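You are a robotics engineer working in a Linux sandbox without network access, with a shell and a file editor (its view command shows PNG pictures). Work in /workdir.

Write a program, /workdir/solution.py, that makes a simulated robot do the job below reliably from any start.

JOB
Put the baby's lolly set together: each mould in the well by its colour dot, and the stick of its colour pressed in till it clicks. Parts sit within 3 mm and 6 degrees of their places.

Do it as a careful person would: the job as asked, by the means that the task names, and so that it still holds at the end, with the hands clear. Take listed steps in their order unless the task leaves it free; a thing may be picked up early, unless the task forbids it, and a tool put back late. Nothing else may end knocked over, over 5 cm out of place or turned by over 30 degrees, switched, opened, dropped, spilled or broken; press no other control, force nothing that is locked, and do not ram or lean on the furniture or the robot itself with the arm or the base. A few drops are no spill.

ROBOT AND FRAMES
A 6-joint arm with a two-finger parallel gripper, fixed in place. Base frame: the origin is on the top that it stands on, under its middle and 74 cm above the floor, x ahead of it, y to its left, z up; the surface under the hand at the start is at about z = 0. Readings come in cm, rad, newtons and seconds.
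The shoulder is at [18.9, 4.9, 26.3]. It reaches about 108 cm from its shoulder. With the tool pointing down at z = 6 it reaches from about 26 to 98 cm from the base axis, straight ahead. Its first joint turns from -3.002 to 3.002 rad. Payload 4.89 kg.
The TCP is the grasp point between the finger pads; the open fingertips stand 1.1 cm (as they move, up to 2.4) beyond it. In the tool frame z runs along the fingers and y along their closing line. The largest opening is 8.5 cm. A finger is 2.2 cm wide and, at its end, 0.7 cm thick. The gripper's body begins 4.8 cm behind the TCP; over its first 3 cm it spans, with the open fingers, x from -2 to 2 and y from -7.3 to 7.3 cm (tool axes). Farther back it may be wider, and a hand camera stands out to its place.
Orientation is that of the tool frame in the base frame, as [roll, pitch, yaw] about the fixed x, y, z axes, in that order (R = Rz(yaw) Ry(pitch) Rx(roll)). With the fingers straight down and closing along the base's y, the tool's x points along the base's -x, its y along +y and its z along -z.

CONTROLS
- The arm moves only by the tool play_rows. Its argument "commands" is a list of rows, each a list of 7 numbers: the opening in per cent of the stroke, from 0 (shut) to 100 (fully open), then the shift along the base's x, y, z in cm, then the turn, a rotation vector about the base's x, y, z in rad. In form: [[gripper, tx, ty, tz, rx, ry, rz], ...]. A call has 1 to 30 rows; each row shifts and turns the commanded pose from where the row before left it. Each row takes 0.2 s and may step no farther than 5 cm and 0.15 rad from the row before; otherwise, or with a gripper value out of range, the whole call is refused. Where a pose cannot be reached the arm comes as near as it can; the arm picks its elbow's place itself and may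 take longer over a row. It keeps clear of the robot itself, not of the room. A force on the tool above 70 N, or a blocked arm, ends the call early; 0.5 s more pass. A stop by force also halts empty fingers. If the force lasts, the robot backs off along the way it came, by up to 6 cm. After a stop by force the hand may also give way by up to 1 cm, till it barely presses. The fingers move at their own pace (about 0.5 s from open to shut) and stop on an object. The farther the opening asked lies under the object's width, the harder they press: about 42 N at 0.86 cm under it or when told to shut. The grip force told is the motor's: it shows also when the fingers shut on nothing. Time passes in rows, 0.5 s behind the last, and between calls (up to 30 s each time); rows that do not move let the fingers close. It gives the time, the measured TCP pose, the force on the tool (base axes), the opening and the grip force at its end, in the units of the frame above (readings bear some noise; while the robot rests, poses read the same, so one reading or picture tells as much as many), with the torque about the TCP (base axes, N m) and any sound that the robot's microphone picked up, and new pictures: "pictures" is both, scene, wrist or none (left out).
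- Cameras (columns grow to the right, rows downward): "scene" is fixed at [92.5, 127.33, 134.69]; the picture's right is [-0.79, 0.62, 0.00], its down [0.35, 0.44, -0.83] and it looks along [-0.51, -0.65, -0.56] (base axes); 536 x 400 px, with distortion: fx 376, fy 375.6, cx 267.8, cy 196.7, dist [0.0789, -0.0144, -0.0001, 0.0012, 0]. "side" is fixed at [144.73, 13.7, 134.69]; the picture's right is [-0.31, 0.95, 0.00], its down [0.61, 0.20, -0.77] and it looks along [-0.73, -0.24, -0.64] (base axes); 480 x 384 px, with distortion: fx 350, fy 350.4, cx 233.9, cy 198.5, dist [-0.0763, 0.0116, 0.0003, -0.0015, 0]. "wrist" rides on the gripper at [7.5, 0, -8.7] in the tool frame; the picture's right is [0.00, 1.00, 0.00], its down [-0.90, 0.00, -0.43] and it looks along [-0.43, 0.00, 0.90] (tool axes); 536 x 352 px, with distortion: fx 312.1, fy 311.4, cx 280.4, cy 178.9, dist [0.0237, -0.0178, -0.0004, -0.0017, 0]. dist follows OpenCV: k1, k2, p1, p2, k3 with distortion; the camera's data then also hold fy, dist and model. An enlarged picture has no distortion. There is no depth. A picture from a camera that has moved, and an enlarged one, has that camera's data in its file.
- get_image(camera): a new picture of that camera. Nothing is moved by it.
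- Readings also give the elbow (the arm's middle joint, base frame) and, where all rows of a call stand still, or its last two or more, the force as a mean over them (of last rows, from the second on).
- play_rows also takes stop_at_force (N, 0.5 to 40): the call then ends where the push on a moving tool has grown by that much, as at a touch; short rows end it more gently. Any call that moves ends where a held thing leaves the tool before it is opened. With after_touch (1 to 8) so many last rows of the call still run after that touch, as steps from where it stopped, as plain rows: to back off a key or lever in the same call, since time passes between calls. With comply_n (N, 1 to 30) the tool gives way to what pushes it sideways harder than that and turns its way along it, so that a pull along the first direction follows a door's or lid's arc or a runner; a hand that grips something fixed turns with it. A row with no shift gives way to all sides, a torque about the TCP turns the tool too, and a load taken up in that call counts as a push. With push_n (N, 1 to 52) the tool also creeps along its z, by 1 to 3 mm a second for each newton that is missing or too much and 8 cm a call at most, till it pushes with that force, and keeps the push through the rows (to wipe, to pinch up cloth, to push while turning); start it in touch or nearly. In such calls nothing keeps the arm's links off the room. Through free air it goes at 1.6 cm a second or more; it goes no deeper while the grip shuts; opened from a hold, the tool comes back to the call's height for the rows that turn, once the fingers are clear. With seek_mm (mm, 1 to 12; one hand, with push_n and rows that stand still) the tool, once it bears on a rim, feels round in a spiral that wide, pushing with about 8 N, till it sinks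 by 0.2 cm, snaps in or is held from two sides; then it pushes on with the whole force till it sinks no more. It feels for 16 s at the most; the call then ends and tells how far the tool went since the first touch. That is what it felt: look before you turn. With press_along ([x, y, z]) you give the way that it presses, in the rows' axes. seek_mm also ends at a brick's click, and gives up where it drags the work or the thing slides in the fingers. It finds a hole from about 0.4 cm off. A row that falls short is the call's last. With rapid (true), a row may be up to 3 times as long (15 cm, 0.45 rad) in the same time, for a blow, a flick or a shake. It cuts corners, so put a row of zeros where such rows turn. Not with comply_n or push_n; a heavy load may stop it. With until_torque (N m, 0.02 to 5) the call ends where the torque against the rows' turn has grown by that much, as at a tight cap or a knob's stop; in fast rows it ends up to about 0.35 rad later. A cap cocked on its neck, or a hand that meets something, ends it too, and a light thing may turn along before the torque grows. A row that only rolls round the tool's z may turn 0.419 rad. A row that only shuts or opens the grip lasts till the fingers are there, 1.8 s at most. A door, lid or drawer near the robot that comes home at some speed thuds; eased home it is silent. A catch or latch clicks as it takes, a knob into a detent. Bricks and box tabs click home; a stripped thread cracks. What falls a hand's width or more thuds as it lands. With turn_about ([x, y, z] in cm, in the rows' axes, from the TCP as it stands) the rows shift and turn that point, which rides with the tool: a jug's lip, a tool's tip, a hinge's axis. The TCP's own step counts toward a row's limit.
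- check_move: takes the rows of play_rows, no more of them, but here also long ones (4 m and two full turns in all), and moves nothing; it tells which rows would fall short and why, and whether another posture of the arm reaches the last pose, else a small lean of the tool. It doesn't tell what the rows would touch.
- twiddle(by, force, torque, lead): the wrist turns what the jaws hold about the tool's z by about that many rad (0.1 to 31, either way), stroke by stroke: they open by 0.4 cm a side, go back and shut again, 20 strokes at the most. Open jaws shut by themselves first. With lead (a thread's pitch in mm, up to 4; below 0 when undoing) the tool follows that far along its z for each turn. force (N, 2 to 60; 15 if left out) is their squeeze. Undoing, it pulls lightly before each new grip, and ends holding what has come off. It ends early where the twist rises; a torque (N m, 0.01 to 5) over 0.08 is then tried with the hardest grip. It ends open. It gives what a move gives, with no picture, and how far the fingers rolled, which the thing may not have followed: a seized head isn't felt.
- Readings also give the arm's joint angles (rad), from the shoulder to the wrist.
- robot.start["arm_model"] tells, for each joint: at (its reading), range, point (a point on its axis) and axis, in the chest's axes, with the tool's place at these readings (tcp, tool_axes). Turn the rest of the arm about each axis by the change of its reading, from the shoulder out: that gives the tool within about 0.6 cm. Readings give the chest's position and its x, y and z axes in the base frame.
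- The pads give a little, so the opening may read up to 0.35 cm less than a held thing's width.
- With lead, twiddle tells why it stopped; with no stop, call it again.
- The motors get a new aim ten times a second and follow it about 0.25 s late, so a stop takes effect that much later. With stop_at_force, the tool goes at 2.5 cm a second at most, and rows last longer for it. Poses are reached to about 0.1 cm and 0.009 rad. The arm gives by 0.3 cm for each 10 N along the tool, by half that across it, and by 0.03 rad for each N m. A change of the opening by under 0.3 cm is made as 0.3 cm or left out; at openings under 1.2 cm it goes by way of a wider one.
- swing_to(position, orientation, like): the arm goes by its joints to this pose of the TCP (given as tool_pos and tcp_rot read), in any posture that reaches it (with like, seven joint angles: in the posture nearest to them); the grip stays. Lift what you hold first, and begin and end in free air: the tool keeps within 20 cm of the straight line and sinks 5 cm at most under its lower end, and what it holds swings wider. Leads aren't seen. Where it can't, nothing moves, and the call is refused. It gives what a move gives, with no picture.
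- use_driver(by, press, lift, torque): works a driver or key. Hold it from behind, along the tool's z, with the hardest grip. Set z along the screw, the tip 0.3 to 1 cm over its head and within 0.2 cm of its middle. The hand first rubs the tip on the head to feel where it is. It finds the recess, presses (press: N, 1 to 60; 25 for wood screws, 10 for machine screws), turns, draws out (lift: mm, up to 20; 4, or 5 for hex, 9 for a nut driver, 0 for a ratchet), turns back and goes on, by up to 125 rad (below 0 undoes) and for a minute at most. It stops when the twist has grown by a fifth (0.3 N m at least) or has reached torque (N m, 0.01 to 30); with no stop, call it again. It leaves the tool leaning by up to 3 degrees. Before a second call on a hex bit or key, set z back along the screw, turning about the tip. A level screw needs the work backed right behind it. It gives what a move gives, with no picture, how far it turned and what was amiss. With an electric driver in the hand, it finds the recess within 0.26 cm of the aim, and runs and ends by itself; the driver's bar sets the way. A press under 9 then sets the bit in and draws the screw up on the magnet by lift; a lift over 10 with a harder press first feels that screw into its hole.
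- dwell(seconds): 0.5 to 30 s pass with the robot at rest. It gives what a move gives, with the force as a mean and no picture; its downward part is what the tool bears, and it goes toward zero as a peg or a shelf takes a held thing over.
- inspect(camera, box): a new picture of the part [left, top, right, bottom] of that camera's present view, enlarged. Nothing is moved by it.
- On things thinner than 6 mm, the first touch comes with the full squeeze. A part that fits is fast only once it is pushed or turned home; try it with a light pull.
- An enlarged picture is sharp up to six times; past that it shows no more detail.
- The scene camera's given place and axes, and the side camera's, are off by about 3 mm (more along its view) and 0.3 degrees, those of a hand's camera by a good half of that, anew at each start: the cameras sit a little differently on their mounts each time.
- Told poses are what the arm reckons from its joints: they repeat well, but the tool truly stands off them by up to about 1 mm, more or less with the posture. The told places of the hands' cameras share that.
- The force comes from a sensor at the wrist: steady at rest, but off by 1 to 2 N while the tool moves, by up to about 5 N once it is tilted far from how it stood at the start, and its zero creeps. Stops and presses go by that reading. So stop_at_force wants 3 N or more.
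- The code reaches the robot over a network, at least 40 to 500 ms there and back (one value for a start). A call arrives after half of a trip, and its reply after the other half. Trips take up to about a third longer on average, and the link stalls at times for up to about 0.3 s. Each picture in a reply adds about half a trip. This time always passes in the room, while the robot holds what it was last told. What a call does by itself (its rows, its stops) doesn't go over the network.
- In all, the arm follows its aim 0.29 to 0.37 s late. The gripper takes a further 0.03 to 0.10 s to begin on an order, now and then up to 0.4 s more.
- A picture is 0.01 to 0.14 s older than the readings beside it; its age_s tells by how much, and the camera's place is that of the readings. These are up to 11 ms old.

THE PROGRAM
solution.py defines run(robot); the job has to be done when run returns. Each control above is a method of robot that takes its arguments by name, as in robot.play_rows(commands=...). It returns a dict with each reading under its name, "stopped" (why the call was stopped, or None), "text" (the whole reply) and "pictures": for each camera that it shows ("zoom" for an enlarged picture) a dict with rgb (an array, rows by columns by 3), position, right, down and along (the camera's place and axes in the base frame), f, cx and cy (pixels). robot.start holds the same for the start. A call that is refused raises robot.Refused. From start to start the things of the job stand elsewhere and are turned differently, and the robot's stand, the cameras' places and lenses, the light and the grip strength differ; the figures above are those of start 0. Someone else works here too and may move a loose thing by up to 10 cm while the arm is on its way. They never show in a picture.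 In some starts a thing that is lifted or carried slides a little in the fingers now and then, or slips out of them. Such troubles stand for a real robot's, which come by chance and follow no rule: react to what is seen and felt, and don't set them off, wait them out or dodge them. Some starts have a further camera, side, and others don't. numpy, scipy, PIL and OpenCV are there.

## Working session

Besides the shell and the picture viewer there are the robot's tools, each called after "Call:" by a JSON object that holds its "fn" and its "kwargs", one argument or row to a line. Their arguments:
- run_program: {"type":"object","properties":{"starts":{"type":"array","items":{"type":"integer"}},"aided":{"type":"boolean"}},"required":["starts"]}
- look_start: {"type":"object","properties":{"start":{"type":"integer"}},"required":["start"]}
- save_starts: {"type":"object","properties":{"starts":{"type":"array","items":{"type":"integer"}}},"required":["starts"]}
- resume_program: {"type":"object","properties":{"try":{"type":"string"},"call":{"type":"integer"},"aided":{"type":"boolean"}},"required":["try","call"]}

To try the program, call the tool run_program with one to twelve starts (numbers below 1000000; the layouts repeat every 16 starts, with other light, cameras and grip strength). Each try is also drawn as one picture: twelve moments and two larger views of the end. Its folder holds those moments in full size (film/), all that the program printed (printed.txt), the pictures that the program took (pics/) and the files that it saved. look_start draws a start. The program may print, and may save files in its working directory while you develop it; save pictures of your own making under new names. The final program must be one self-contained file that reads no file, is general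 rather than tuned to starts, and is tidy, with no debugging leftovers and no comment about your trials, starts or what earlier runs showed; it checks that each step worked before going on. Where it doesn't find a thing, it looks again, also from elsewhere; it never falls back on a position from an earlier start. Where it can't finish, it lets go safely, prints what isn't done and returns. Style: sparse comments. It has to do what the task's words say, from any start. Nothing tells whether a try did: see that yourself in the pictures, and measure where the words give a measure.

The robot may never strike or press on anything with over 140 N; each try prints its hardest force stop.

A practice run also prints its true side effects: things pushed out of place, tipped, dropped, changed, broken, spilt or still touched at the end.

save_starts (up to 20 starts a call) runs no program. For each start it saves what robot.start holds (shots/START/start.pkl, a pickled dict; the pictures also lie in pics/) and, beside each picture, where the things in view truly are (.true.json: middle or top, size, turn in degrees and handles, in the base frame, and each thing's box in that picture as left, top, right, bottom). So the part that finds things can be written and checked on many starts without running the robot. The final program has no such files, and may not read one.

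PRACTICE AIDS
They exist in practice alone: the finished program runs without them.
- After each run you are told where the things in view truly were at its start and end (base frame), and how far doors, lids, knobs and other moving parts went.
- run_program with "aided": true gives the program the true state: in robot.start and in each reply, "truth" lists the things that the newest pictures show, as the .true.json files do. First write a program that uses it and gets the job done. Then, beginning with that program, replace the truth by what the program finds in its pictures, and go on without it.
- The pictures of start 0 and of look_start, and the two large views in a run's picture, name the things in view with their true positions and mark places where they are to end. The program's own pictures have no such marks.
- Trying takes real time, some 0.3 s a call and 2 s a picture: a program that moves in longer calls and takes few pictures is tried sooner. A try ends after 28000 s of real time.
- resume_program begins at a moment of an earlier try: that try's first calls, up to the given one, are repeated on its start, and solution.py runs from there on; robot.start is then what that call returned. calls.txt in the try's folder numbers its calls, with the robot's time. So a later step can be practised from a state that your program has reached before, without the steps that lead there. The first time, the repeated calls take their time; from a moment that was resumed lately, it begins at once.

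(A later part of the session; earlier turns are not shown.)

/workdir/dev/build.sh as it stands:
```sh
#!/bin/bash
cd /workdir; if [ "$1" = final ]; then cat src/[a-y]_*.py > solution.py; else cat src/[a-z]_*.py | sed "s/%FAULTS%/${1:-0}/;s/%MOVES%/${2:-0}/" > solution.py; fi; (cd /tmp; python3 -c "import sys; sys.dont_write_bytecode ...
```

View /workdir/runs/023_start5011/film.png

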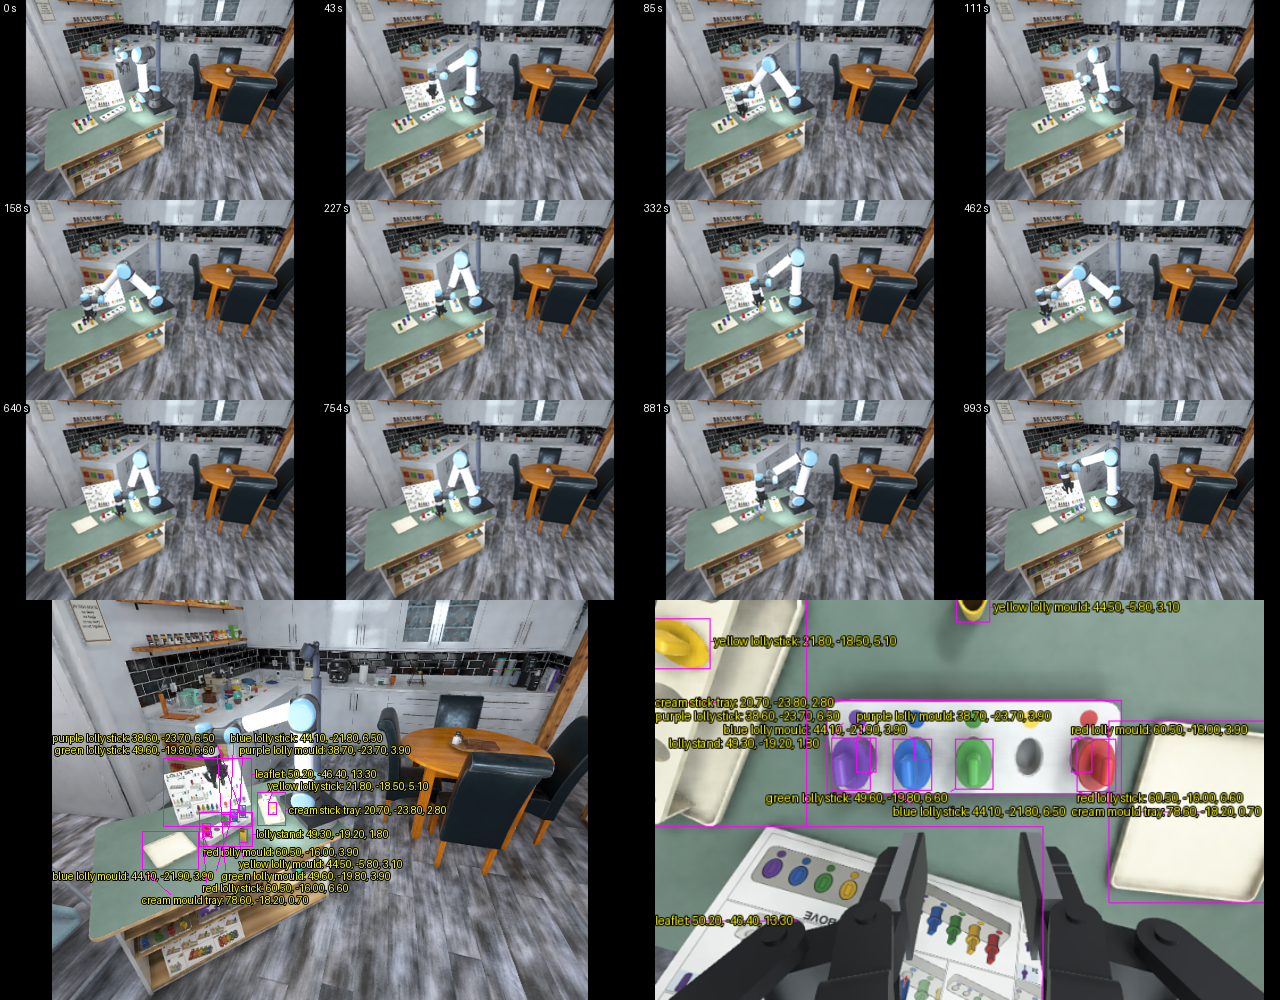

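```bash
cd /workdir; cat src/z_dev.py; cd runs/023_start5011; ls pics/*wrist.png | sed -n 20,45p | tr '\n' ' '
```

```text
# ---- development tracer (never part of the final file)
import pickle as _pk, sys as _sys, time as _time, traceback as _tb
_log=open('trace.txt','w'); _S={'n':0,'truth':{},'job':None,'t':0,'calls':0}
def _p(*a):
    print('%6.1f'%_S['t'],*a,file=_log); _log.flush()
_print=print
def print(*a,**k):
    if 'file' in k: return _print(*a,**k)
    _p('!!!!',*a)
    if _S.get('said')!=a: _print('%.0f s (call %d):'%(_S['t'],_S['calls']),*a)
    _S['said']=a
def _f(x,n=2): return '['+' '.join('%.*f'%(n,v) for v in np.ravel(x))+']'
def _caller():
    f=_sys._getframe(2); out=[]
    while f and len(out)<2:
        if f.f_code.co_name not in('follow','slide','grip','reaches','must','look','_look','look_from','<genexpr>','_measure','measure','refit','go','<listcomp>','<lambda>','attains') : out.append(f.f_code.co_name)
        f=f.f_back
    return '<'.join(out)
class _Proxy:
    def __init__(s,r): s.r=r; s.start=r.start; s.Refused=r.Refused
    def __getattr__(s,name):
        def call(**k):
            rep=getattr(s.r,name)(**k); _S['calls']+=1; _S['rep']=rep
            for t in rep.get('truth') or []:
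                o=_S['truth'].get(t['name']); j=_S['job']
                if o and np.linalg.norm(np.subtract(o['centre'],t['centre']))>.25 and not (j.held and t['name']==j.held.colour+' lolly '+j.held.name):
                    _p('   MOVED',t['name'],o['centre'],o.get('yaw'),o.get('tilt'),'->',t['centre'],t.get('yaw'),t.get('tilt'))
                _S['truth'][t['name']]=t
            if name=='check_move':
                if 'every row is in reach' not in rep['text']: _p('#%d'%_S['calls'],'check',_caller(),len(k['commands']),rep['text'][:200].replace('\n',' | '))
            elif 'tool_pos' in rep:
                _S['t']=rep['time']
                extra=[l for l in rep['text'].split('\n') if l.split(':')[0] not in('time','tool_pos','tcp_rot','contact_force','moment','grip_width','grasp_force','joint angles','elbow','chest position','chest axes','mean force') and not l.startswith('joints allow')]
                _p('#%d'%_S['calls'],_caller(),len(k.get('commands',[])),_f(rep['tool_pos']),'F',_f(rep['contact_force'],1),'M',_f(rep['moment']),'w',rep['grip_width'],rep['grasp_force'],'j7',rep['joint angles'][6],' | '.join(extra)[:260])
            return rep
        return call
_look0=Job.look
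def _look(self):
    v=_look0(self); _S['n']+=1; r=dict(_S['rep']); r['arm']={k:x for k,x in self.arm.state.items() if k not in('pictures','truth')}
    r['mount']=self.mount; r['stand']=self.stand; r['grip']=self.grip if self.held else None; r['held']=str(self.held)
    _pk.dump(r,open('v%03d.pkl'%_S['n'],'wb')); _p('#%d'%_S['calls'],'LOOK v%03d'%_S['n'],_caller(),'drift',_f(difference(self.arm.aim,self.arm.tool)[:3]),'bearing %.0f slant %.0f'%(np.degrees(heading(v.tool[:,1])+np.pi/2),np.degrees(np.arccos(-v.tool[2,2]))))
    if self.held:
        t=next((t for t in r.get('truth') or [] if t['name']==self.held.colour+' lolly '+self.held.name),None)
        if t:
            q=carry(np.linalg.inv(v.tool),t['centre']); key=(str(self.held),id(self.held.rested))
            if _S.get('key')!=key: _S['key']=key; _S['rel']=carry(self.grip,[0,0,-3.1 if self.held.name=='mould' else -.5])
            if np.linalg.norm(q-_S['rel'])>.33: _p('   SLID',self.held,_f(_S['rel']),'->',_f(q),'true tilt',t['tilt'],'thought %.0f'%np.degrees(tilt(v.tool@self.grip)))
            _S['rel']=q
    return v
Job.look=_look
def _desc(colour,name,T):
    c=carry(T,[0,0,-3.1 if name=='mould' else -.5]); t=_S['truth'].get(colour+' lolly '+name)
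    s='%s yaw %.1f tilt %.1f'%(_f(c),np.degrees(heading(T[:,0])),np.degrees(tilt(T)))
    if t: s+=' | err %s yaw %.1f true tilt %s'%(_f(c-t['centre']),(np.degrees(heading(T[:,0]))-t['yaw']+90)%180-90,t['tilt'])
    return s
_measure0=measure
def measure(views,colour,shape,start,slack,*a,**k):
    r=_measure0(views,colour,shape,start,slack,*a,**k); who=_caller()
    if not who.startswith('find_parts'):
        name='mould' if shape is MOULD or shape is MOULD_TOP else 'stick'
        _p('     fit',who,colour,name,'score %.2f'%r.score,_desc(colour,name,r.pose),'moved',_f(misfit(r.pose,start),3))
    return r
_mh0=measure_held
def measure_held(view,colour,shape,start,known):
    r=_mh0(view,colour,shape,start,known); name='mould' if shape is MOULD else 'stick'
    _p('     fit',_caller(),colour,name,'score %.2f'%r.score,_desc(colour,name,r.pose),'slide',_f(np.kron(np.eye(2),view.tool[:3,:3].T)@difference(start,r.pose),2))
    return r
_fp0=find_parts
def find_parts(views,colour,rests,*a,**k):
    F=_fp0(views,colour,rests,*a,**k); name='mould' if rests[0].shape is MOULD else 'stick'
    for f in F[:2 if len(rests)==1 else 4]: _p('     find',colour,name,'%.2f'%f.score,_desc(colour,name,f.pose))
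    return F
_ts0=Job.track_stand
def _ts(self,views,*a):
    old=self.stand; ok=_ts0(self,views,*a); _p('     stand',ok,len(stand_dots(dots_in(views[0]),self.stand,self.slots,.8)) if views else 0,_f(carry(self.stand,[0,-3.1,0])),'%.2f'%np.degrees(heading(self.stand[:,0])),'shift',_f(difference(old,self.stand)[[0,1,5]],3),'mount',_f(self.mount[:3])); return ok
Job.track_stand=_ts
_init0=Job.__init__
def _init(self,robot): _S['job']=self; _init0(self,robot)
Job.__init__=_init
FAULTS=%FAULTS%
_follow0=Arm.follow
def _follow(self,poses,**o):
    j=_S['job']
    if 'rng' not in _S:
        _S['rng']=np.random.default_rng(int(self.robot.start['pictures']['wrist']['rgb'].sum()))
        _S['plan']={str(j.parts[i]):_S['rng'].random() for i in _S['rng'].choice(10,FAULTS,replace=False)}
    f=_sys._getframe(1)
    if j.held and str(j.held) in _S['plan'] and f.f_code.co_name=='go' and f.f_back.f_back.f_back.f_code.co_name in('see_stand','hover') and j.errand==j.homes and (f.f_back.f_back.f_back.f_code.co_name=='hover')==(int(_S['plan'][str(j.held)]*1000)%4==0):
        u=_S['plan'].pop(str(j.held)); k=int(round(u*len(poses))); keep=self.opening
        if k: _follow0(self,poses[:k],**o)
        self.opening=self.width+1; _follow0(self,[self.aim]*3); self.opening=keep; _follow0(self,[self.aim]*3)
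        _p('DROP',j.held,'%.2f'%u); return False
    return _follow0(self,poses,**o)
Arm.follow=_follow
_ap0=Job.approach
def _ap(self,part):
    t=_time.process_time(); c=_S['calls']
    try:
        g=_ap0(self,part); _p('APPROACH',part,self.errand.__name__,'w',g.width,'lean %.0f'%np.degrees(np.arccos(np.clip(-g.tool[2,2],-1,1))),'calls',_S['calls']-c,'cpu %.1f'%(_time.process_time()-t)); return g
    except Trouble:
        _p('APPROACH',part,'none; calls',_S['calls']-c,'cpu %.1f'%(_time.process_time()-t)); raise
Job.approach=_ap
MOVES=%MOVES%
_fi0=Job.fit_in
def _fi(self,part):
    if 'moves' not in _S:
        g=np.random.default_rng(int(self.robot.start['pictures']['wrist']['rgb'].sum())+1)
        _S['moves']={str(self.parts[i]):(g.choice(['stand','stand','group','one']),g.uniform(2,10),g.uniform(0,6.28),g.uniform(-.3,.3)) for i in g.choice(10,MOVES,replace=False)}
    if str(part) in _S['moves'] and part.pose is not None:
        what,d,a,r=_S['moves'].pop(str(part)); c=(self.stand if what=='stand' else part.pose)[:3,3]
        M=pose(c+[d*np.cos(a),d*np.sin(a),0],turn('z',r))@pose(-c); print('believed %s moved by %.1f, %.2f at'%(what,d,r),part)
        if what=='stand':
            self.stand=M@self.stand
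            for o in self.parts:
                if o.seated: self.note(o,o.shape,M@o.pose)
        else:
            if what=='group' and part.name=='stick': self.holes=[M@h for h in self.holes]
            for o in self.parts:
                if o is part or what=='group' and o.name==part.name and o.pose is not None and not o.seated:
                    o.pose=o.rested=M@o.pose; o.last_seen=o.pose[:3,3]
    return _fi0(self,part)
Job.fit_in=_fi
_run0=run
def run(robot):
    try: _run0(_Proxy(robot))
    except Exception: _p(_tb.format_exc()); raise
    _p('cpu %.1f'%_time.process_time())
pics/095_wrist.png pics/098_wrist.png pics/100_wrist.png pics/107_wrist.png pics/112_wrist.png pics/127_wrist.png pics/134_wrist.png pics/136_wrist.png pics/139_wrist.png pics/147_wrist.png pics/151_wrist.png pics/154_wrist.png pics/161_wrist.png pics/166_wrist.png pics/168_wrist.png pics/176_wrist.png pics/180_wrist.png pics/182_wrist.png pics/190_wrist.png pics/194_wrist.png pics/203_wrist.png pics/207_wrist.png pics/210_wrist.png pics/213_wrist.png pics/220_wrist.png pics/222_wrist.png 
```

```bash
cd /workdir; cp solution.py old/final_v1.py; dev/build.sh; cd runs/023_start5011/pics; python3 - <<'EOF'
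import cv2,numpy as np
ims=[cv2.imread(f'{n}_wrist.png') for n in (151,154,161,166,168,176)]
cv2.imwrite('/workdir/pics/m5011.png',np.vstack([np.hstack(ims[:3]),np.hstack(ims[3:])]))
EOF
```

```text
1445 solution.py
```

View /workdir/pics/m5011.png

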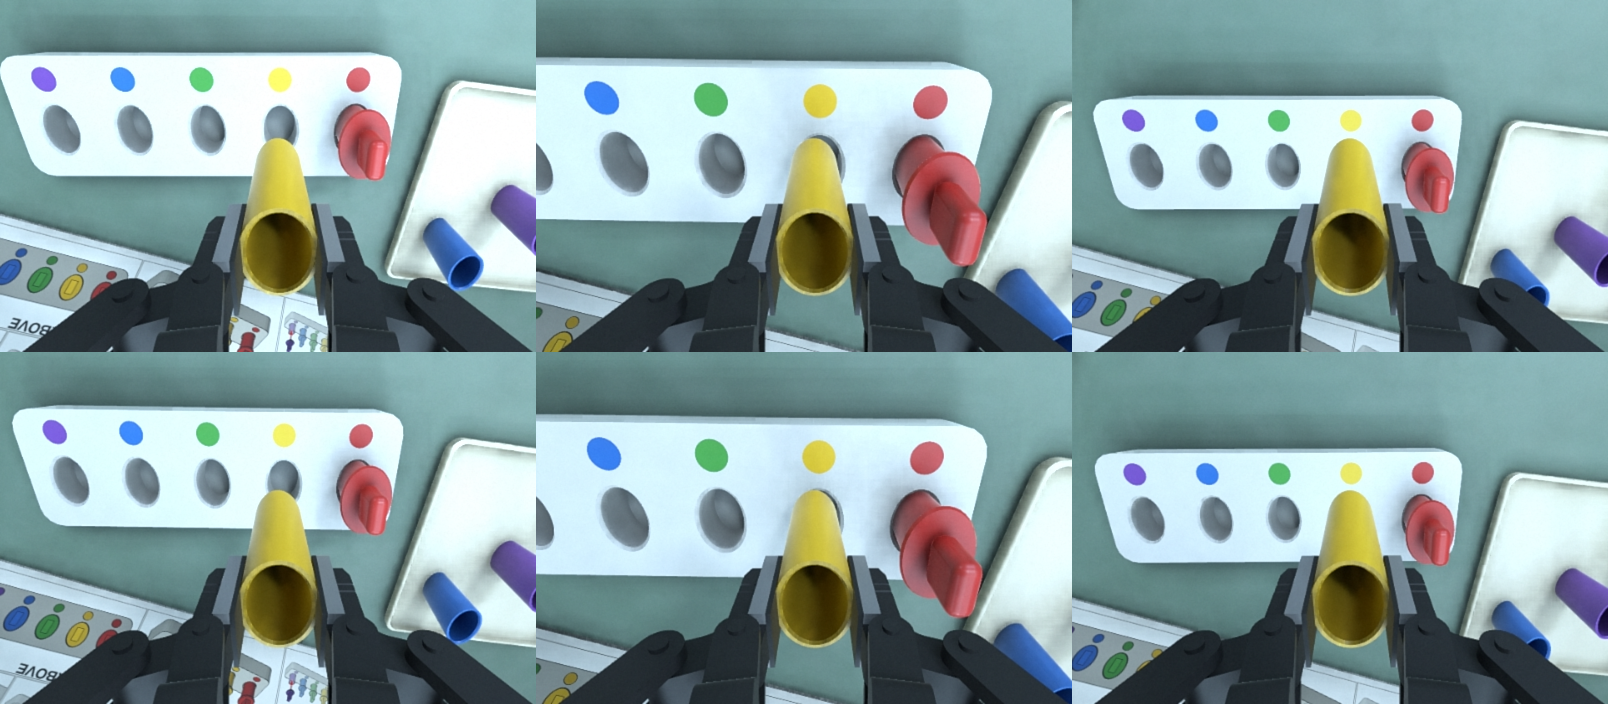

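Call:
{"fn": "run_program", "kwargs": {
  "starts": [5011,5009],
  "aided": true
}}

```text
start 5011: the program ran to its end; ended at 967 s after 697 calls; force stops 0; side effects: none; picture: runs/024_start5011/film.png
truly, at the start (base frame, cm): lolly stand middle [49.3, -19.2, 1.8], turned -161.0 degrees; red lolly mould middle [84.9, -21.5, 3.5], turned -168.0 degrees; yellow lolly mould middle [72.3, -15.0, 3.5], turned -168.0 degrees; green lolly mould middle [83.0, -12.7, 3.5], turned -168.0 degrees; blue lolly mould middle [74.2, -23.8, 3.5], turned -168.0 degrees; purple lolly mould middle [78.6, -18.2, 3.5], turned -168.0 degrees; red lolly stick middle [18.5, -34.4, 5.1], turned -102.0 degrees; yellow lolly stick middle [21.8, -18.5, 5.1], turned -102.0 degrees; green lolly stick middle [19.6, -29.1, 5.1], turned -102.0 degrees; blue lolly stick middle [22.9, -13.2, 5.1], turned -102.0 degrees; purple lolly stick middle [20.7, -23.8, 5.1], turned -102.0 degrees; leaflet middle [50.2, -46.4, 13.3], turned 180.0 degrees; cream stick tray middle [20.7, -23.8, 2.8], turned 168.0 degrees
truly, at the end (base frame, cm): lolly stand middle [49.3, -19.1, 1.8], turned -160.0 degrees; red lolly mould middle [60.5, -15.9, 3.9], turned -160.0 degrees; yellow lolly mould middle [44.5, -5.7, 3.1], turned -159.0 degrees; green lolly mould middle [49.6, -19.8, 3.9], turned -160.0 degrees; blue lolly mould middle [44.1, -21.8, 3.9], turned -161.0 degrees; purple lolly mould middle [38.7, -23.7, 3.9], turned -160.0 degrees; red lolly stick middle [60.5, -15.9, 6.6], turned 19.0 degrees; yellow lolly stick middle [21.8, -18.5, 5.1], turned -102.0 degrees; green lolly stick middle [49.6, -19.8, 6.5], turned 20.0 degrees; blue lolly stick middle [44.1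, -21.8, 6.5], turned 20.0 degrees; purple lolly stick middle [38.7, -23.7, 6.5], turned 20.0 degrees; leaflet middle [50.2, -46.4, 13.3], turned 180.0 degrees; cream stick tray middle [20.7, -23.8, 2.8], turned 168.0 degrees; cream mould tray middle [78.6, -18.2, 0.7], turned -168.0 degrees
183 s (call 133): yellow mould: the mould did not go into its well
666 s (call 480): yellow mould: there is no room to set the yellow mould down
747 s (call 536): yellow mould: the mould did not go into its well
837 s (call 605): yellow mould: there is no room to set the yellow mould down
924 s (call 661): yellow mould: the mould did not go into its well
943 s (call 679): yellow mould: there is no room to set the yellow mould down
966 s (call 697): Not done: yellow mould, yellow stick

start 5009: the program ran to its end; ended at 1067 s after 900 calls; force stops 11, the hardest at 138 N; side effects: none; picture: runs/024_start5009/film.png
truly, at the start (base frame, cm): lolly stand middle [41.8, 9.1, 1.8], turned -130.0 degrees; red lolly mould middle [75.8, 26.1, 3.5], turned -143.0 degrees; yellow lolly mould middle [61.6, 26.6, 3.5], turned -143.0 degrees; green lolly mould middle [70.3, 33.3, 3.5], turned -143.0 degrees; blue lolly mould middle [67.0, 19.5, 3.5], turned -143.0 degrees; purple lolly mould middle [68.7, 26.4, 3.5], turned -143.0 degrees; red lolly stick middle [34.0, -25.5, 5.1], turned -42.0 degrees; yellow lolly stick middle [22.0, -14.6, 5.1], turned -42.0 degrees; green lolly stick middle [30.0, -21.9, 5.1], turned -42.0 degrees; blue lolly stick middle [18.0, -11.0, 5.1], turned -42.0 degrees; purple lolly stick middle [26.0, -18.3, 5.1], turned -42.0 degrees; leaflet middle [63.3, -12.3, 13.3], turned -135.0 degrees; cream stick tray middle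 [26.0, -18.3, 2.8], turned -132.0 degrees
truly, at the end (base frame, cm): lolly stand middle [42.0, 9.5, 1.8], turned -129.0 degrees; red lolly mould middle [50.0, 17.9, 3.9], turned -130.0 degrees; yellow lolly mould middle [46.3, 13.5, 3.9], turned -129.0 degrees; green lolly mould middle [42.6, 9.0, 3.9], turned -127.0 degrees; blue lolly mould middle [39.0, 4.6, 3.9], turned -130.0 degrees; purple lolly mould middle [35.3, 0.0, 3.9], turned -130.0 degrees; red lolly stick middle [50.0, 17.9, 6.5], turned -130.0 degrees; yellow lolly stick middle [46.3, 13.5, 6.5], turned -130.0 degrees; green lolly stick middle [42.6, 9.0, 6.5], turned 56.0 degrees; blue lolly stick middle [39.0, 4.6, 6.6], turned 51.0 degrees; purple lolly stick middle [35.4, 0.0, 6.5], turned -130.0 degrees; leaflet middle [63.3, -12.3, 13.3], turned -135.0 degrees; cream stick tray middle [26.0, -18.3, 2.8], turned -132.0 degrees; cream mould tray middle [68.7, 26.4, 0.7], turned -143.0 degrees
290 s (call 231): green stick: the arm was stopped
342 s (call 268): green stick: the stick did not click
526 s (call 426): blue stick: the arm was stopped
724 s (call 592): green stick: the stick did not click
1067 s (call 892): Not done: green stick
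```

```bash
cd /workdir/runs/024_start5011; grep -n "" trace.txt | awk -F'#' '{print}' | sed -n '/#112 /,/#160 /p' | cut -c1-260
```

```text
(no output)
```

```bash
cd /workdir/runs/024_start5009; grep -n "" trace.txt | sed -n '/#205 /,/#285 /p' | cut -c1-330
```

```text
232: 255.3 #205 _follow<pick 1 [30.29 -21.55 8.90] F [-0.1 0.3 -1.5] M [-0.07 0.06 0.03] w 2.77 0.1 j7 1.473 
233: 256.8 #206 _follow<clasp 3 [30.30 -21.55 8.91] F [-0.1 0.3 -1.6] M [-0.07 0.07 0.03] w 1.22 17.9 j7 1.473 
234: 259.0 #207 _follow<handle 8 [30.31 -21.50 20.43] F [0.2 -0.1 -2.3] M [-0.05 0.12 -0.03] w 1.22 18.8 j7 1.475 
235: 263.0 #209 _follow<travel 16 [41.12 9.78 19.69] F [-0.1 0.0 -0.9] M [0.00 -0.01 0.00] w 1.22 18.3 j7 0.546 
236: 263.0 #210 LOOK v048 see_stand<deliver drift [-0.02 0.01 -0.04] bearing 141 slant 6
237: 263.0      stand True 4 [41.84 9.12 3.60] 50.37 shift [-0.028 -0.038 0.000] mount [0.21 -0.01 0.08]
238: 265.3 #213 _follow<travel 7 [42.07 8.85 20.50] F [-1.0 -0.1 -0.6] M [-0.01 -0.15 0.00] w 1.22 18.9 j7 0.709 
239: 265.3 #214 LOOK v049 take_stock<hover drift [-0.01 -0.05 0.04] bearing 140 slant 25
240: 265.3      stand False 0 [41.84 9.12 3.60] 50.37 shift [0.000 0.000 0.000] mount [0.21 -0.01 0.08]
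241: 265.3      fit take_stock<hover green stick score 0.96 [42.59 8.52 16.64] yaw 50.4 tilt 0.1 | err [0.09 -0.08 -0.06] yaw -0.6 true tilt 0 slide [-0.12 0.08 0.07 0.00 -0.01 0.00]
242: 268.2 #215 _follow<deliver 10 [42.10 8.87 15.96] F [-1.2 0.2 -0.6] M [-0.05 -0.19 0.01] w 1.22 18.3 j7 0.712 
243: 270.4 #216 _follow<deliver 8 [42.14 8.91 13.11] F [-0.7 -0.1 -0.6] M [-0.02 -0.11 0.01] w 1.22 19.3 j7 0.712 
244: 271.9 #217 _follow<press 4 [42.12 8.90 12.67] F [-1.1 -0.5 -0.7] M [0.03 -0.17 0.04] w 1.22 19.0 j7 0.712 
245: 273.4 #218 _follow<press 4 [42.12 8.89 12.27] F [-1.1 -0.2 -0.4] M [0.00 -0.16 0.02] w 1.22 18.6 j7 0.712 
246: 273.4    MOVED green lolly mould [42.4, 8.7, 3.9] -129.0 0 -> [41.9, 8.1, 3.6] -114.0 1
247: 274.9 #219 _follow<press 4 [42.08 8.91 11.80] F [-0.9 -0.4 -0.6] M [0.02 -0.13 0.04] w 1.22 19.5 j7 0.712 
248: 276.3 #220 _follow<press 4 [42.11 8.91 11.35] F [-1.0 -0.1 -1.1] M [-0.04 -0.18 0.01] w 1.22 18.8 j7 0.712 
249: 277.8 #221 _follow<press 4 [42.11 8.90 10.92] F [-0.8 0.3 -0.5] M [-0.07 -0.12 -0.01] w 1.22 18.8 j7 0.712 
250: 278.9 #222 _follow<press 2 [42.10 8.90 10.73] F [-0.7 -0.1 -0.2] M [0.02 -0.10 0.00] w 1.22 18.9 j7 0.712 
251: 279.9 #223 _follow<press 2 [42.14 8.90 10.72] F [-0.9 -0.3 5.6] M [0.01 -0.09 0.00] w 1.22 19.0 j7 0.712 
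252: 281.0 #224 _follow<press 2 [42.17 8.88 10.70] F [-2.0 -1.4 12.0] M [0.06 -0.03 0.01] w 1.22 18.8 j7 0.712 
253: 282.1 #225 _follow<press 2 [42.15 8.86 10.69] F [-1.8 -3.0 16.5] M [-0.04 -0.16 -0.02] w 1.22 18.8 j7 0.716 
254: 283.1 #226 _follow<press 2 [42.14 8.82 10.66] F [-3.0 -4.8 22.4] M [-0.08 -0.26 -0.01] w 1.22 19.3 j7 0.716 
255: 284.2 #227 _follow<press 2 [41.95 8.79 10.56] F [-10.5 -8.0 26.7] M [-0.25 -0.09 -0.03] w 1.22 19.4 j7 0.719 
256: 285.1 #228 _follow<press 2 [41.82 9.14 10.72] F [-5.9 -0.5 0.6] M [0.06 -0.53 0.16] w 1.22 19.2 j7 0.724 stops so far: 1, the hardest at 138 N | stopped in row 2: the force on the tool passed its limit at 138 N (the readings are from after the stop); the commanded pose is now the measured one
257: 285.8 #229 _follow<press 1 [41.92 9.06 10.53] F [7.2 1.7 9.2] M [0.57 -0.11 0.10] w 1.22 19.2 j7 0.719 stops so far: 2, the hardest at 138 N | stopped in row 1: the force on the tool passed its limit at 100 N (the readings are from after the stop); the commanded pose is now the measured one
258: 288.0 #230 _follow<release 3 [41.93 9.14 11.13] F [-1.8 0.1 -0.4] M [-0.05 -0.24 0.01] w 1.94 0.0 j7 0.712 stops so far: 2, the hardest at 138 N
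259: 288.0    MOVED green lolly mould [42.4, 8.3, 3.8] -114.0 5 -> [42.4, 8.7, 3.9] -135.0 0
260: 288.0    MOVED green lolly stick [41.7, 9.0, 7.0] 52.0 4 -> [41.9, 9.6, 7.1] 44.0 1
261: 289.7 #231 _follow<release 5 [39.56 10.91 16.84] F [-1.0 -0.3 -1.1] M [-0.01 -0.20 0.00] w 1.94 0.0 j7 0.794 stops so far: 2, the hardest at 138 N
262: 289.7 !!!! green stick: the arm was stopped
263: 290.6 #232 _follow<withdraw 1 [39.57 10.91 16.83] F [-1.1 -0.5 -1.1] M [0.01 -0.21 0.02] w 1.94 0.1 j7 0.794 stops so far: 2, the hardest at 138 N
264: 291.5 #233 _follow<withdraw 1 [39.57 10.91 16.83] F [-1.2 -0.1 -1.0] M [-0.04 -0.22 0.00] w 1.94 0.0 j7 0.794 stops so far: 2, the hardest at 138 N
265: 295.4 #235 _follow<around 15 [45.57 13.28 25.35] F [-0.2 -0.3 -0.9] M [0.04 -0.01 -0.01] w 1.52 0.0 j7 2.337 stops so far: 2, the hardest at 138 N
266: 295.4 #236 LOOK v050 around<seek drift [0.01 0.01 0.01] bearing 49 slant 6
267: 298.9 #238 _follow<around 13 [38.52 13.38 25.36] F [-0.2 0.1 -1.0] M [0.00 -0.04 -0.01] w 1.52 0.2 j7 0.948 stops so far: 2, the hardest at 138 N
268: 298.9 #239 LOOK v051 around<seek drift [0.02 -0.02 0.02] bearing 129 slant 6
269: 302.2 #241 _follow<around 12 [45.35 10.26 25.70] F [-0.4 0.1 -1.5] M [-0.02 -0.01 0.02] w 1.52 0.1 j7 -0.325 stops so far: 2, the hardest at 138 N
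270: 302.2 #242 LOOK v052 around<seek drift [0.04 0.04 0.01] bearing 198 slant 15
271: 305.9 #244 _follow<around 14 [42.73 3.75 25.28] F [-0.4 0.5 -0.7] M [-0.04 -0.05 -0.01] w 1.52 0.1 j7 -2.046 stops so far: 2, the hardest at 138 N
272: 305.9 #245 LOOK v053 around<seek drift [0.04 0.03 -0.04] bearing -82 slant 6
273: 305.9      find green stick 1.00 [41.92 9.54 7.12] yaw 42.5 tilt 0.3 | err [0.02 -0.06 0.02] yaw -1.5 true tilt 1
274: 305.9      find green stick 0.32 [50.29 -19.30 2.09] yaw -173.4 tilt 108.9 | err [8.39 -28.90 -5.01] yaw -37.4 true tilt 1
275: 305.9      find green stick 0.30 [42.88 10.40 8.57] yaw 43.0 tilt 108.8 | err [0.98 0.80 1.47] yaw -1.0 true tilt 1
276: 305.9      find green stick 0.21 [51.10 -20.33 1.07] yaw 112.8 tilt 69.9 | err [9.20 -29.93 -6.03] yaw 68.8 true tilt 1
277: 305.9      fit finds<sort_out green stick score 0.58 [41.91 9.67 6.59] yaw 49.1 tilt 0.1 | err [0.01 0.07 -0.51] yaw 5.1 true tilt 1 moved [1.195 0.023]
278: 305.9      fit finds<sort_out green stick score 0.92 [41.90 9.58 7.10] yaw 43.4 tilt 1.5 | err [0.00 -0.02 -0.00] yaw -0.6 true tilt 1 moved [1.252 0.124]
279: 315.5 #246 _follow<open_for 3 [42.72 3.69 25.30] F [0.0 0.5 -0.4] M [-0.06 0.01 -0.01] w 2.81 0.0 j7 -2.046 stops so far: 2, the hardest at 138 N
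280: 320.8 #250 _follow<approach 22 [38.83 12.71 20.15] F [-0.4 0.1 -1.2] M [-0.05 -0.09 0.00] w 2.81 0.0 j7 0.997 stops so far: 2, the hardest at 138 N
281: 320.8 APPROACH green stick homes w 1.2 lean 25 calls 5 cpu 0.2
282: 320.8 #251 LOOK v054 pick<handle drift [0.01 0.01 0.02] bearing 134 slant 24
283: 320.8      fit remeasure<pick green stick score 0.94 [41.87 9.56 7.09] yaw 44.7 tilt 1.5 | err [-0.03 -0.04 -0.01] yaw 0.7 true tilt 1 moved [0.039 0.023]
284: 324.0 #252 _follow<pick 12 [40.33 11.08 15.02] F [-0.9 -0.3 -0.7] M [0.00 -0.13 0.03] w 2.81 0.0 j7 0.911 stops so far: 2, the hardest at 138 N
285: 324.0 #253 LOOK v055 pick<handle drift [0.03 0.01 -0.03] bearing 134 slant 23
286: 324.0      fit remeasure<pick green stick score 0.87 [41.90 9.57 7.08] yaw 44.7 tilt 1.5 | err [-0.00 -0.03 -0.02] yaw 0.7 true tilt 1 moved [0.031 0.000]
287: 326.6 #254 _follow<pick 9 [41.55 9.82 10.96] F [-0.7 0.2 -0.8] M [-0.07 -0.11 0.00] w 2.81 0.0 j7 0.852 stops so far: 2, the hardest at 138 N
288: 326.6 #255 LOOK v056 pick<handle drift [-0.04 -0.00 0.02] bearing 135 slant 23
289: 326.6      fit remeasure<pick green stick score 0.82 [41.93 9.51 7.08] yaw 44.8 tilt 1.6 | err [0.03 -0.09 -0.02] yaw 0.8 true tilt 1 moved [0.065 0.001]
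290: 327.6 #256 _follow<pick 1 [41.64 9.78 10.95] F [-0.5 0.5 -0.1] M [-0.08 -0.06 -0.02] w 2.81 0.1 j7 0.85 stops so far: 2, the hardest at 138 N
291: 329.3 #257 _follow<clasp 3 [41.63 9.79 10.95] F [-0.7 0.2 -0.3] M [-0.06 -0.10 -0.01] w 1.22 22.4 j7 0.85 stops so far: 2, the hardest at 138 N
292: 330.4 #258 _follow<press 2 [41.64 9.79 10.93] F [-1.1 0.2 5.2] M [-0.08 -0.01 -0.01] w 1.22 22.0 j7 0.852 stops so far: 2, the hardest at 138 N
293: 331.4 #259 _follow<press 2 [41.66 9.80 10.91] F [-2.0 0.3 11.1] M [-0.13 0.00 -0.02] w 1.22 21.9 j7 0.853 stops so far: 2, the hardest at 138 N
294: 332.5 #260 _follow<press 2 [41.69 9.81 10.89] F [-2.5 0.3 16.8] M [-0.14 0.03 -0.02] w 1.22 22.1 j7 0.853 stops so far: 2, the hardest at 138 N
295: 333.6 #261 _follow<press 2 [41.72 9.76 10.88] F [-2.3 1.1 19.7] M [-0.09 0.00 -0.01] w 1.22 21.7 j7 0.852 stops so far: 2, the hardest at 138 N
296: 334.7 #262 _follow<press 2 [41.71 9.76 10.86] F [-1.8 0.2 24.0] M [-0.15 -0.14 0.02] w 1.22 22.2 j7 0.853 stops so far: 2, the hardest at 138 N
297: 335.7 #263 _follow<press 2 [41.76 9.79 10.71] F [-2.2 -1.3 26.2] M [-0.25 -0.15 0.01] w 1.22 22.9 j7 0.857 stops so far: 2, the hardest at 138 N
298: 336.8 #264 _follow<press 2 [41.79 9.75 10.58] F [-3.0 -1.3 27.4] M [-0.27 -0.07 0.01] w 1.22 22.4 j7 0.855 stops so far: 2, the hardest at 138 N
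299: 338.2 #265 _follow<press 2 [41.70 9.86 10.60] F [-0.8 -2.3 1.4] M [-0.30 -0.12 -0.02] w 1.22 22.9 j7 0.859 stops so far: 3, the hardest at 138 N | stopped in row 2: the force on the tool passed its limit at 91 N (the readings are from after the stop); the commanded pose is now the measured one
300: 339.1 #266 _follow<press 1 [41.85 9.83 10.62] F [-2.5 1.3 7.9] M [0.03 0.08 -0.02] w 1.22 22.1 j7 0.857 stops so far: 3, the hardest at 138 N
301: 340.5 #267 _follow<release 3 [41.85 9.83 10.61] F [-0.8 -0.2 2.9] M [0.00 -0.10 0.01] w 1.94 0.6 j7 0.857 stops so far: 3, the hardest at 138 N
302: 342.2 #268 _follow<release 5 [39.81 11.78 17.00] F [-0.7 -0.2 -0.6] M [0.00 -0.12 0.00] w 1.86 0.0 j7 0.934 stops so far: 3, the hardest at 138 N
303: 342.2 !!!! green stick: the stick did not click
304: 343.1 #269 _follow<withdraw 1 [39.82 11.77 17.00] F [-0.9 -0.4 -0.8] M [0.03 -0.15 -0.01] w 1.86 0.1 j7 0.934 stops so far: 3, the hardest at 138 N
305: 343.9 #270 _follow<withdraw 1 [39.82 11.77 16.99] F [-0.8 -0.3 -1.0] M [0.00 -0.15 -0.01] w 1.86 0.0 j7 0.934 stops so far: 3, the hardest at 138 N
306: 345.8 #271 _follow<open_for 3 [39.82 11.77 16.99] F [-0.8 -0.3 -0.8] M [0.00 -0.14 -0.01] w 2.81 0.1 j7 0.934 stops so far: 3, the hardest at 138 N
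307: 347.3 #275 _follow<approach 3 [38.96 11.58 19.37] F [-1.1 -0.5 -1.1] M [0.01 -0.19 0.03] w 2.81 0.0 j7 0.824 stops so far: 3, the hardest at 138 N
308: 347.3 APPROACH green stick homes w 1.2 lean 25 calls 5 cpu 0.2
309: 347.3 #276 LOOK v057 pick<handle drift [0.09 -0.03 -0.02] bearing 140 slant 25
310: 347.3      fit remeasure<pick green stick score 0.89 [42.61 9.17 6.51] yaw 43.4 tilt 0.0 | err [0.41 -0.43 -0.59] yaw -1.6 true tilt 2 moved [0.577 0.122]
311: 350.3 #277 _follow<pick 11 [41.05 10.91 14.45] F [-0.9 -0.5 -0.7] M [0.03 -0.14 0.03] w 2.81 0.2 j7 0.93 stops so far: 3, the hardest at 138 N
312: 350.3 #278 LOOK v058 pick<handle drift [0.06 0.01 0.01] bearing 134 slant 25
313: 350.3      fit remeasure<pick green stick score 0.77 [42.54 9.05 6.52] yaw 46.2 tilt 0.1 | err [0.34 -0.55 -0.58] yaw 1.2 true tilt 2 moved [0.137 0.049]
314: 350.3      fit remeasure<pick green stick score 0.93 [42.29 9.38 6.91] yaw 45.7 tilt 2.2 | err [0.09 -0.22 -0.19] yaw 0.7 true tilt 2 moved [0.545 0.055]
315: 353.0 #279 _follow<pick 9 [42.09 9.54 10.75] F [-0.8 -0.1 -0.7] M [-0.01 -0.14 0.01] w 2.81 0.1 j7 0.824 stops so far: 3, the hardest at 138 N
316: 353.0 #280 LOOK v059 pick<handle drift [0.06 -0.03 -0.01] bearing 135 slant 23
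317: 353.0      fit remeasure<pick green stick score 0.81 [42.38 9.31 6.92] yaw 47.4 tilt 2.2 | err [0.18 -0.29 -0.18] yaw 2.4 true tilt 2 moved [0.111 0.030]
318: 353.0      fit remeasure<pick green stick score 0.77 [42.26 9.45 7.03] yaw 46.0 tilt 2.6 | err [0.06 -0.15 -0.07] yaw 1.0 true tilt 2 moved [0.142 0.010]
319: 354.0 #281 _follow<pick 1 [42.09 9.56 10.76] F [-0.7 0.1 -0.6] M [-0.03 -0.11 0.00] w 2.81 0.1 j7 0.775 stops so far: 3, the hardest at 138 N
320: 355.5 #282 _follow<clasp 3 [42.19 9.51 10.75] F [-0.5 0.0 -0.7] M [-0.04 -0.10 0.01] w 1.22 22.2 j7 0.775 stops so far: 3, the hardest at 138 N
321: 356.6 #283 _follow<press 2 [42.21 9.52 10.73] F [-0.8 0.3 4.2] M [-0.07 -0.08 0.00] w 1.22 22.1 j7 0.775 stops so far: 3, the hardest at 138 N
322: 357.6 #284 _follow<press 2 [42.20 9.55 10.72] F [-2.1 0.7 10.5] M [0.04 -0.03 0.03] w 1.22 22.5 j7 0.778 stops so far: 3, the hardest at 138 N
323: 358.7 #285 _follow<press 2 [42.20 9.53 10.71] F [-2.4 1.9 13.4] M [0.05 -0.04 0.01] w 1.22 22.0 j7 0.777 stops so far: 3, the hardest at 138 N
```

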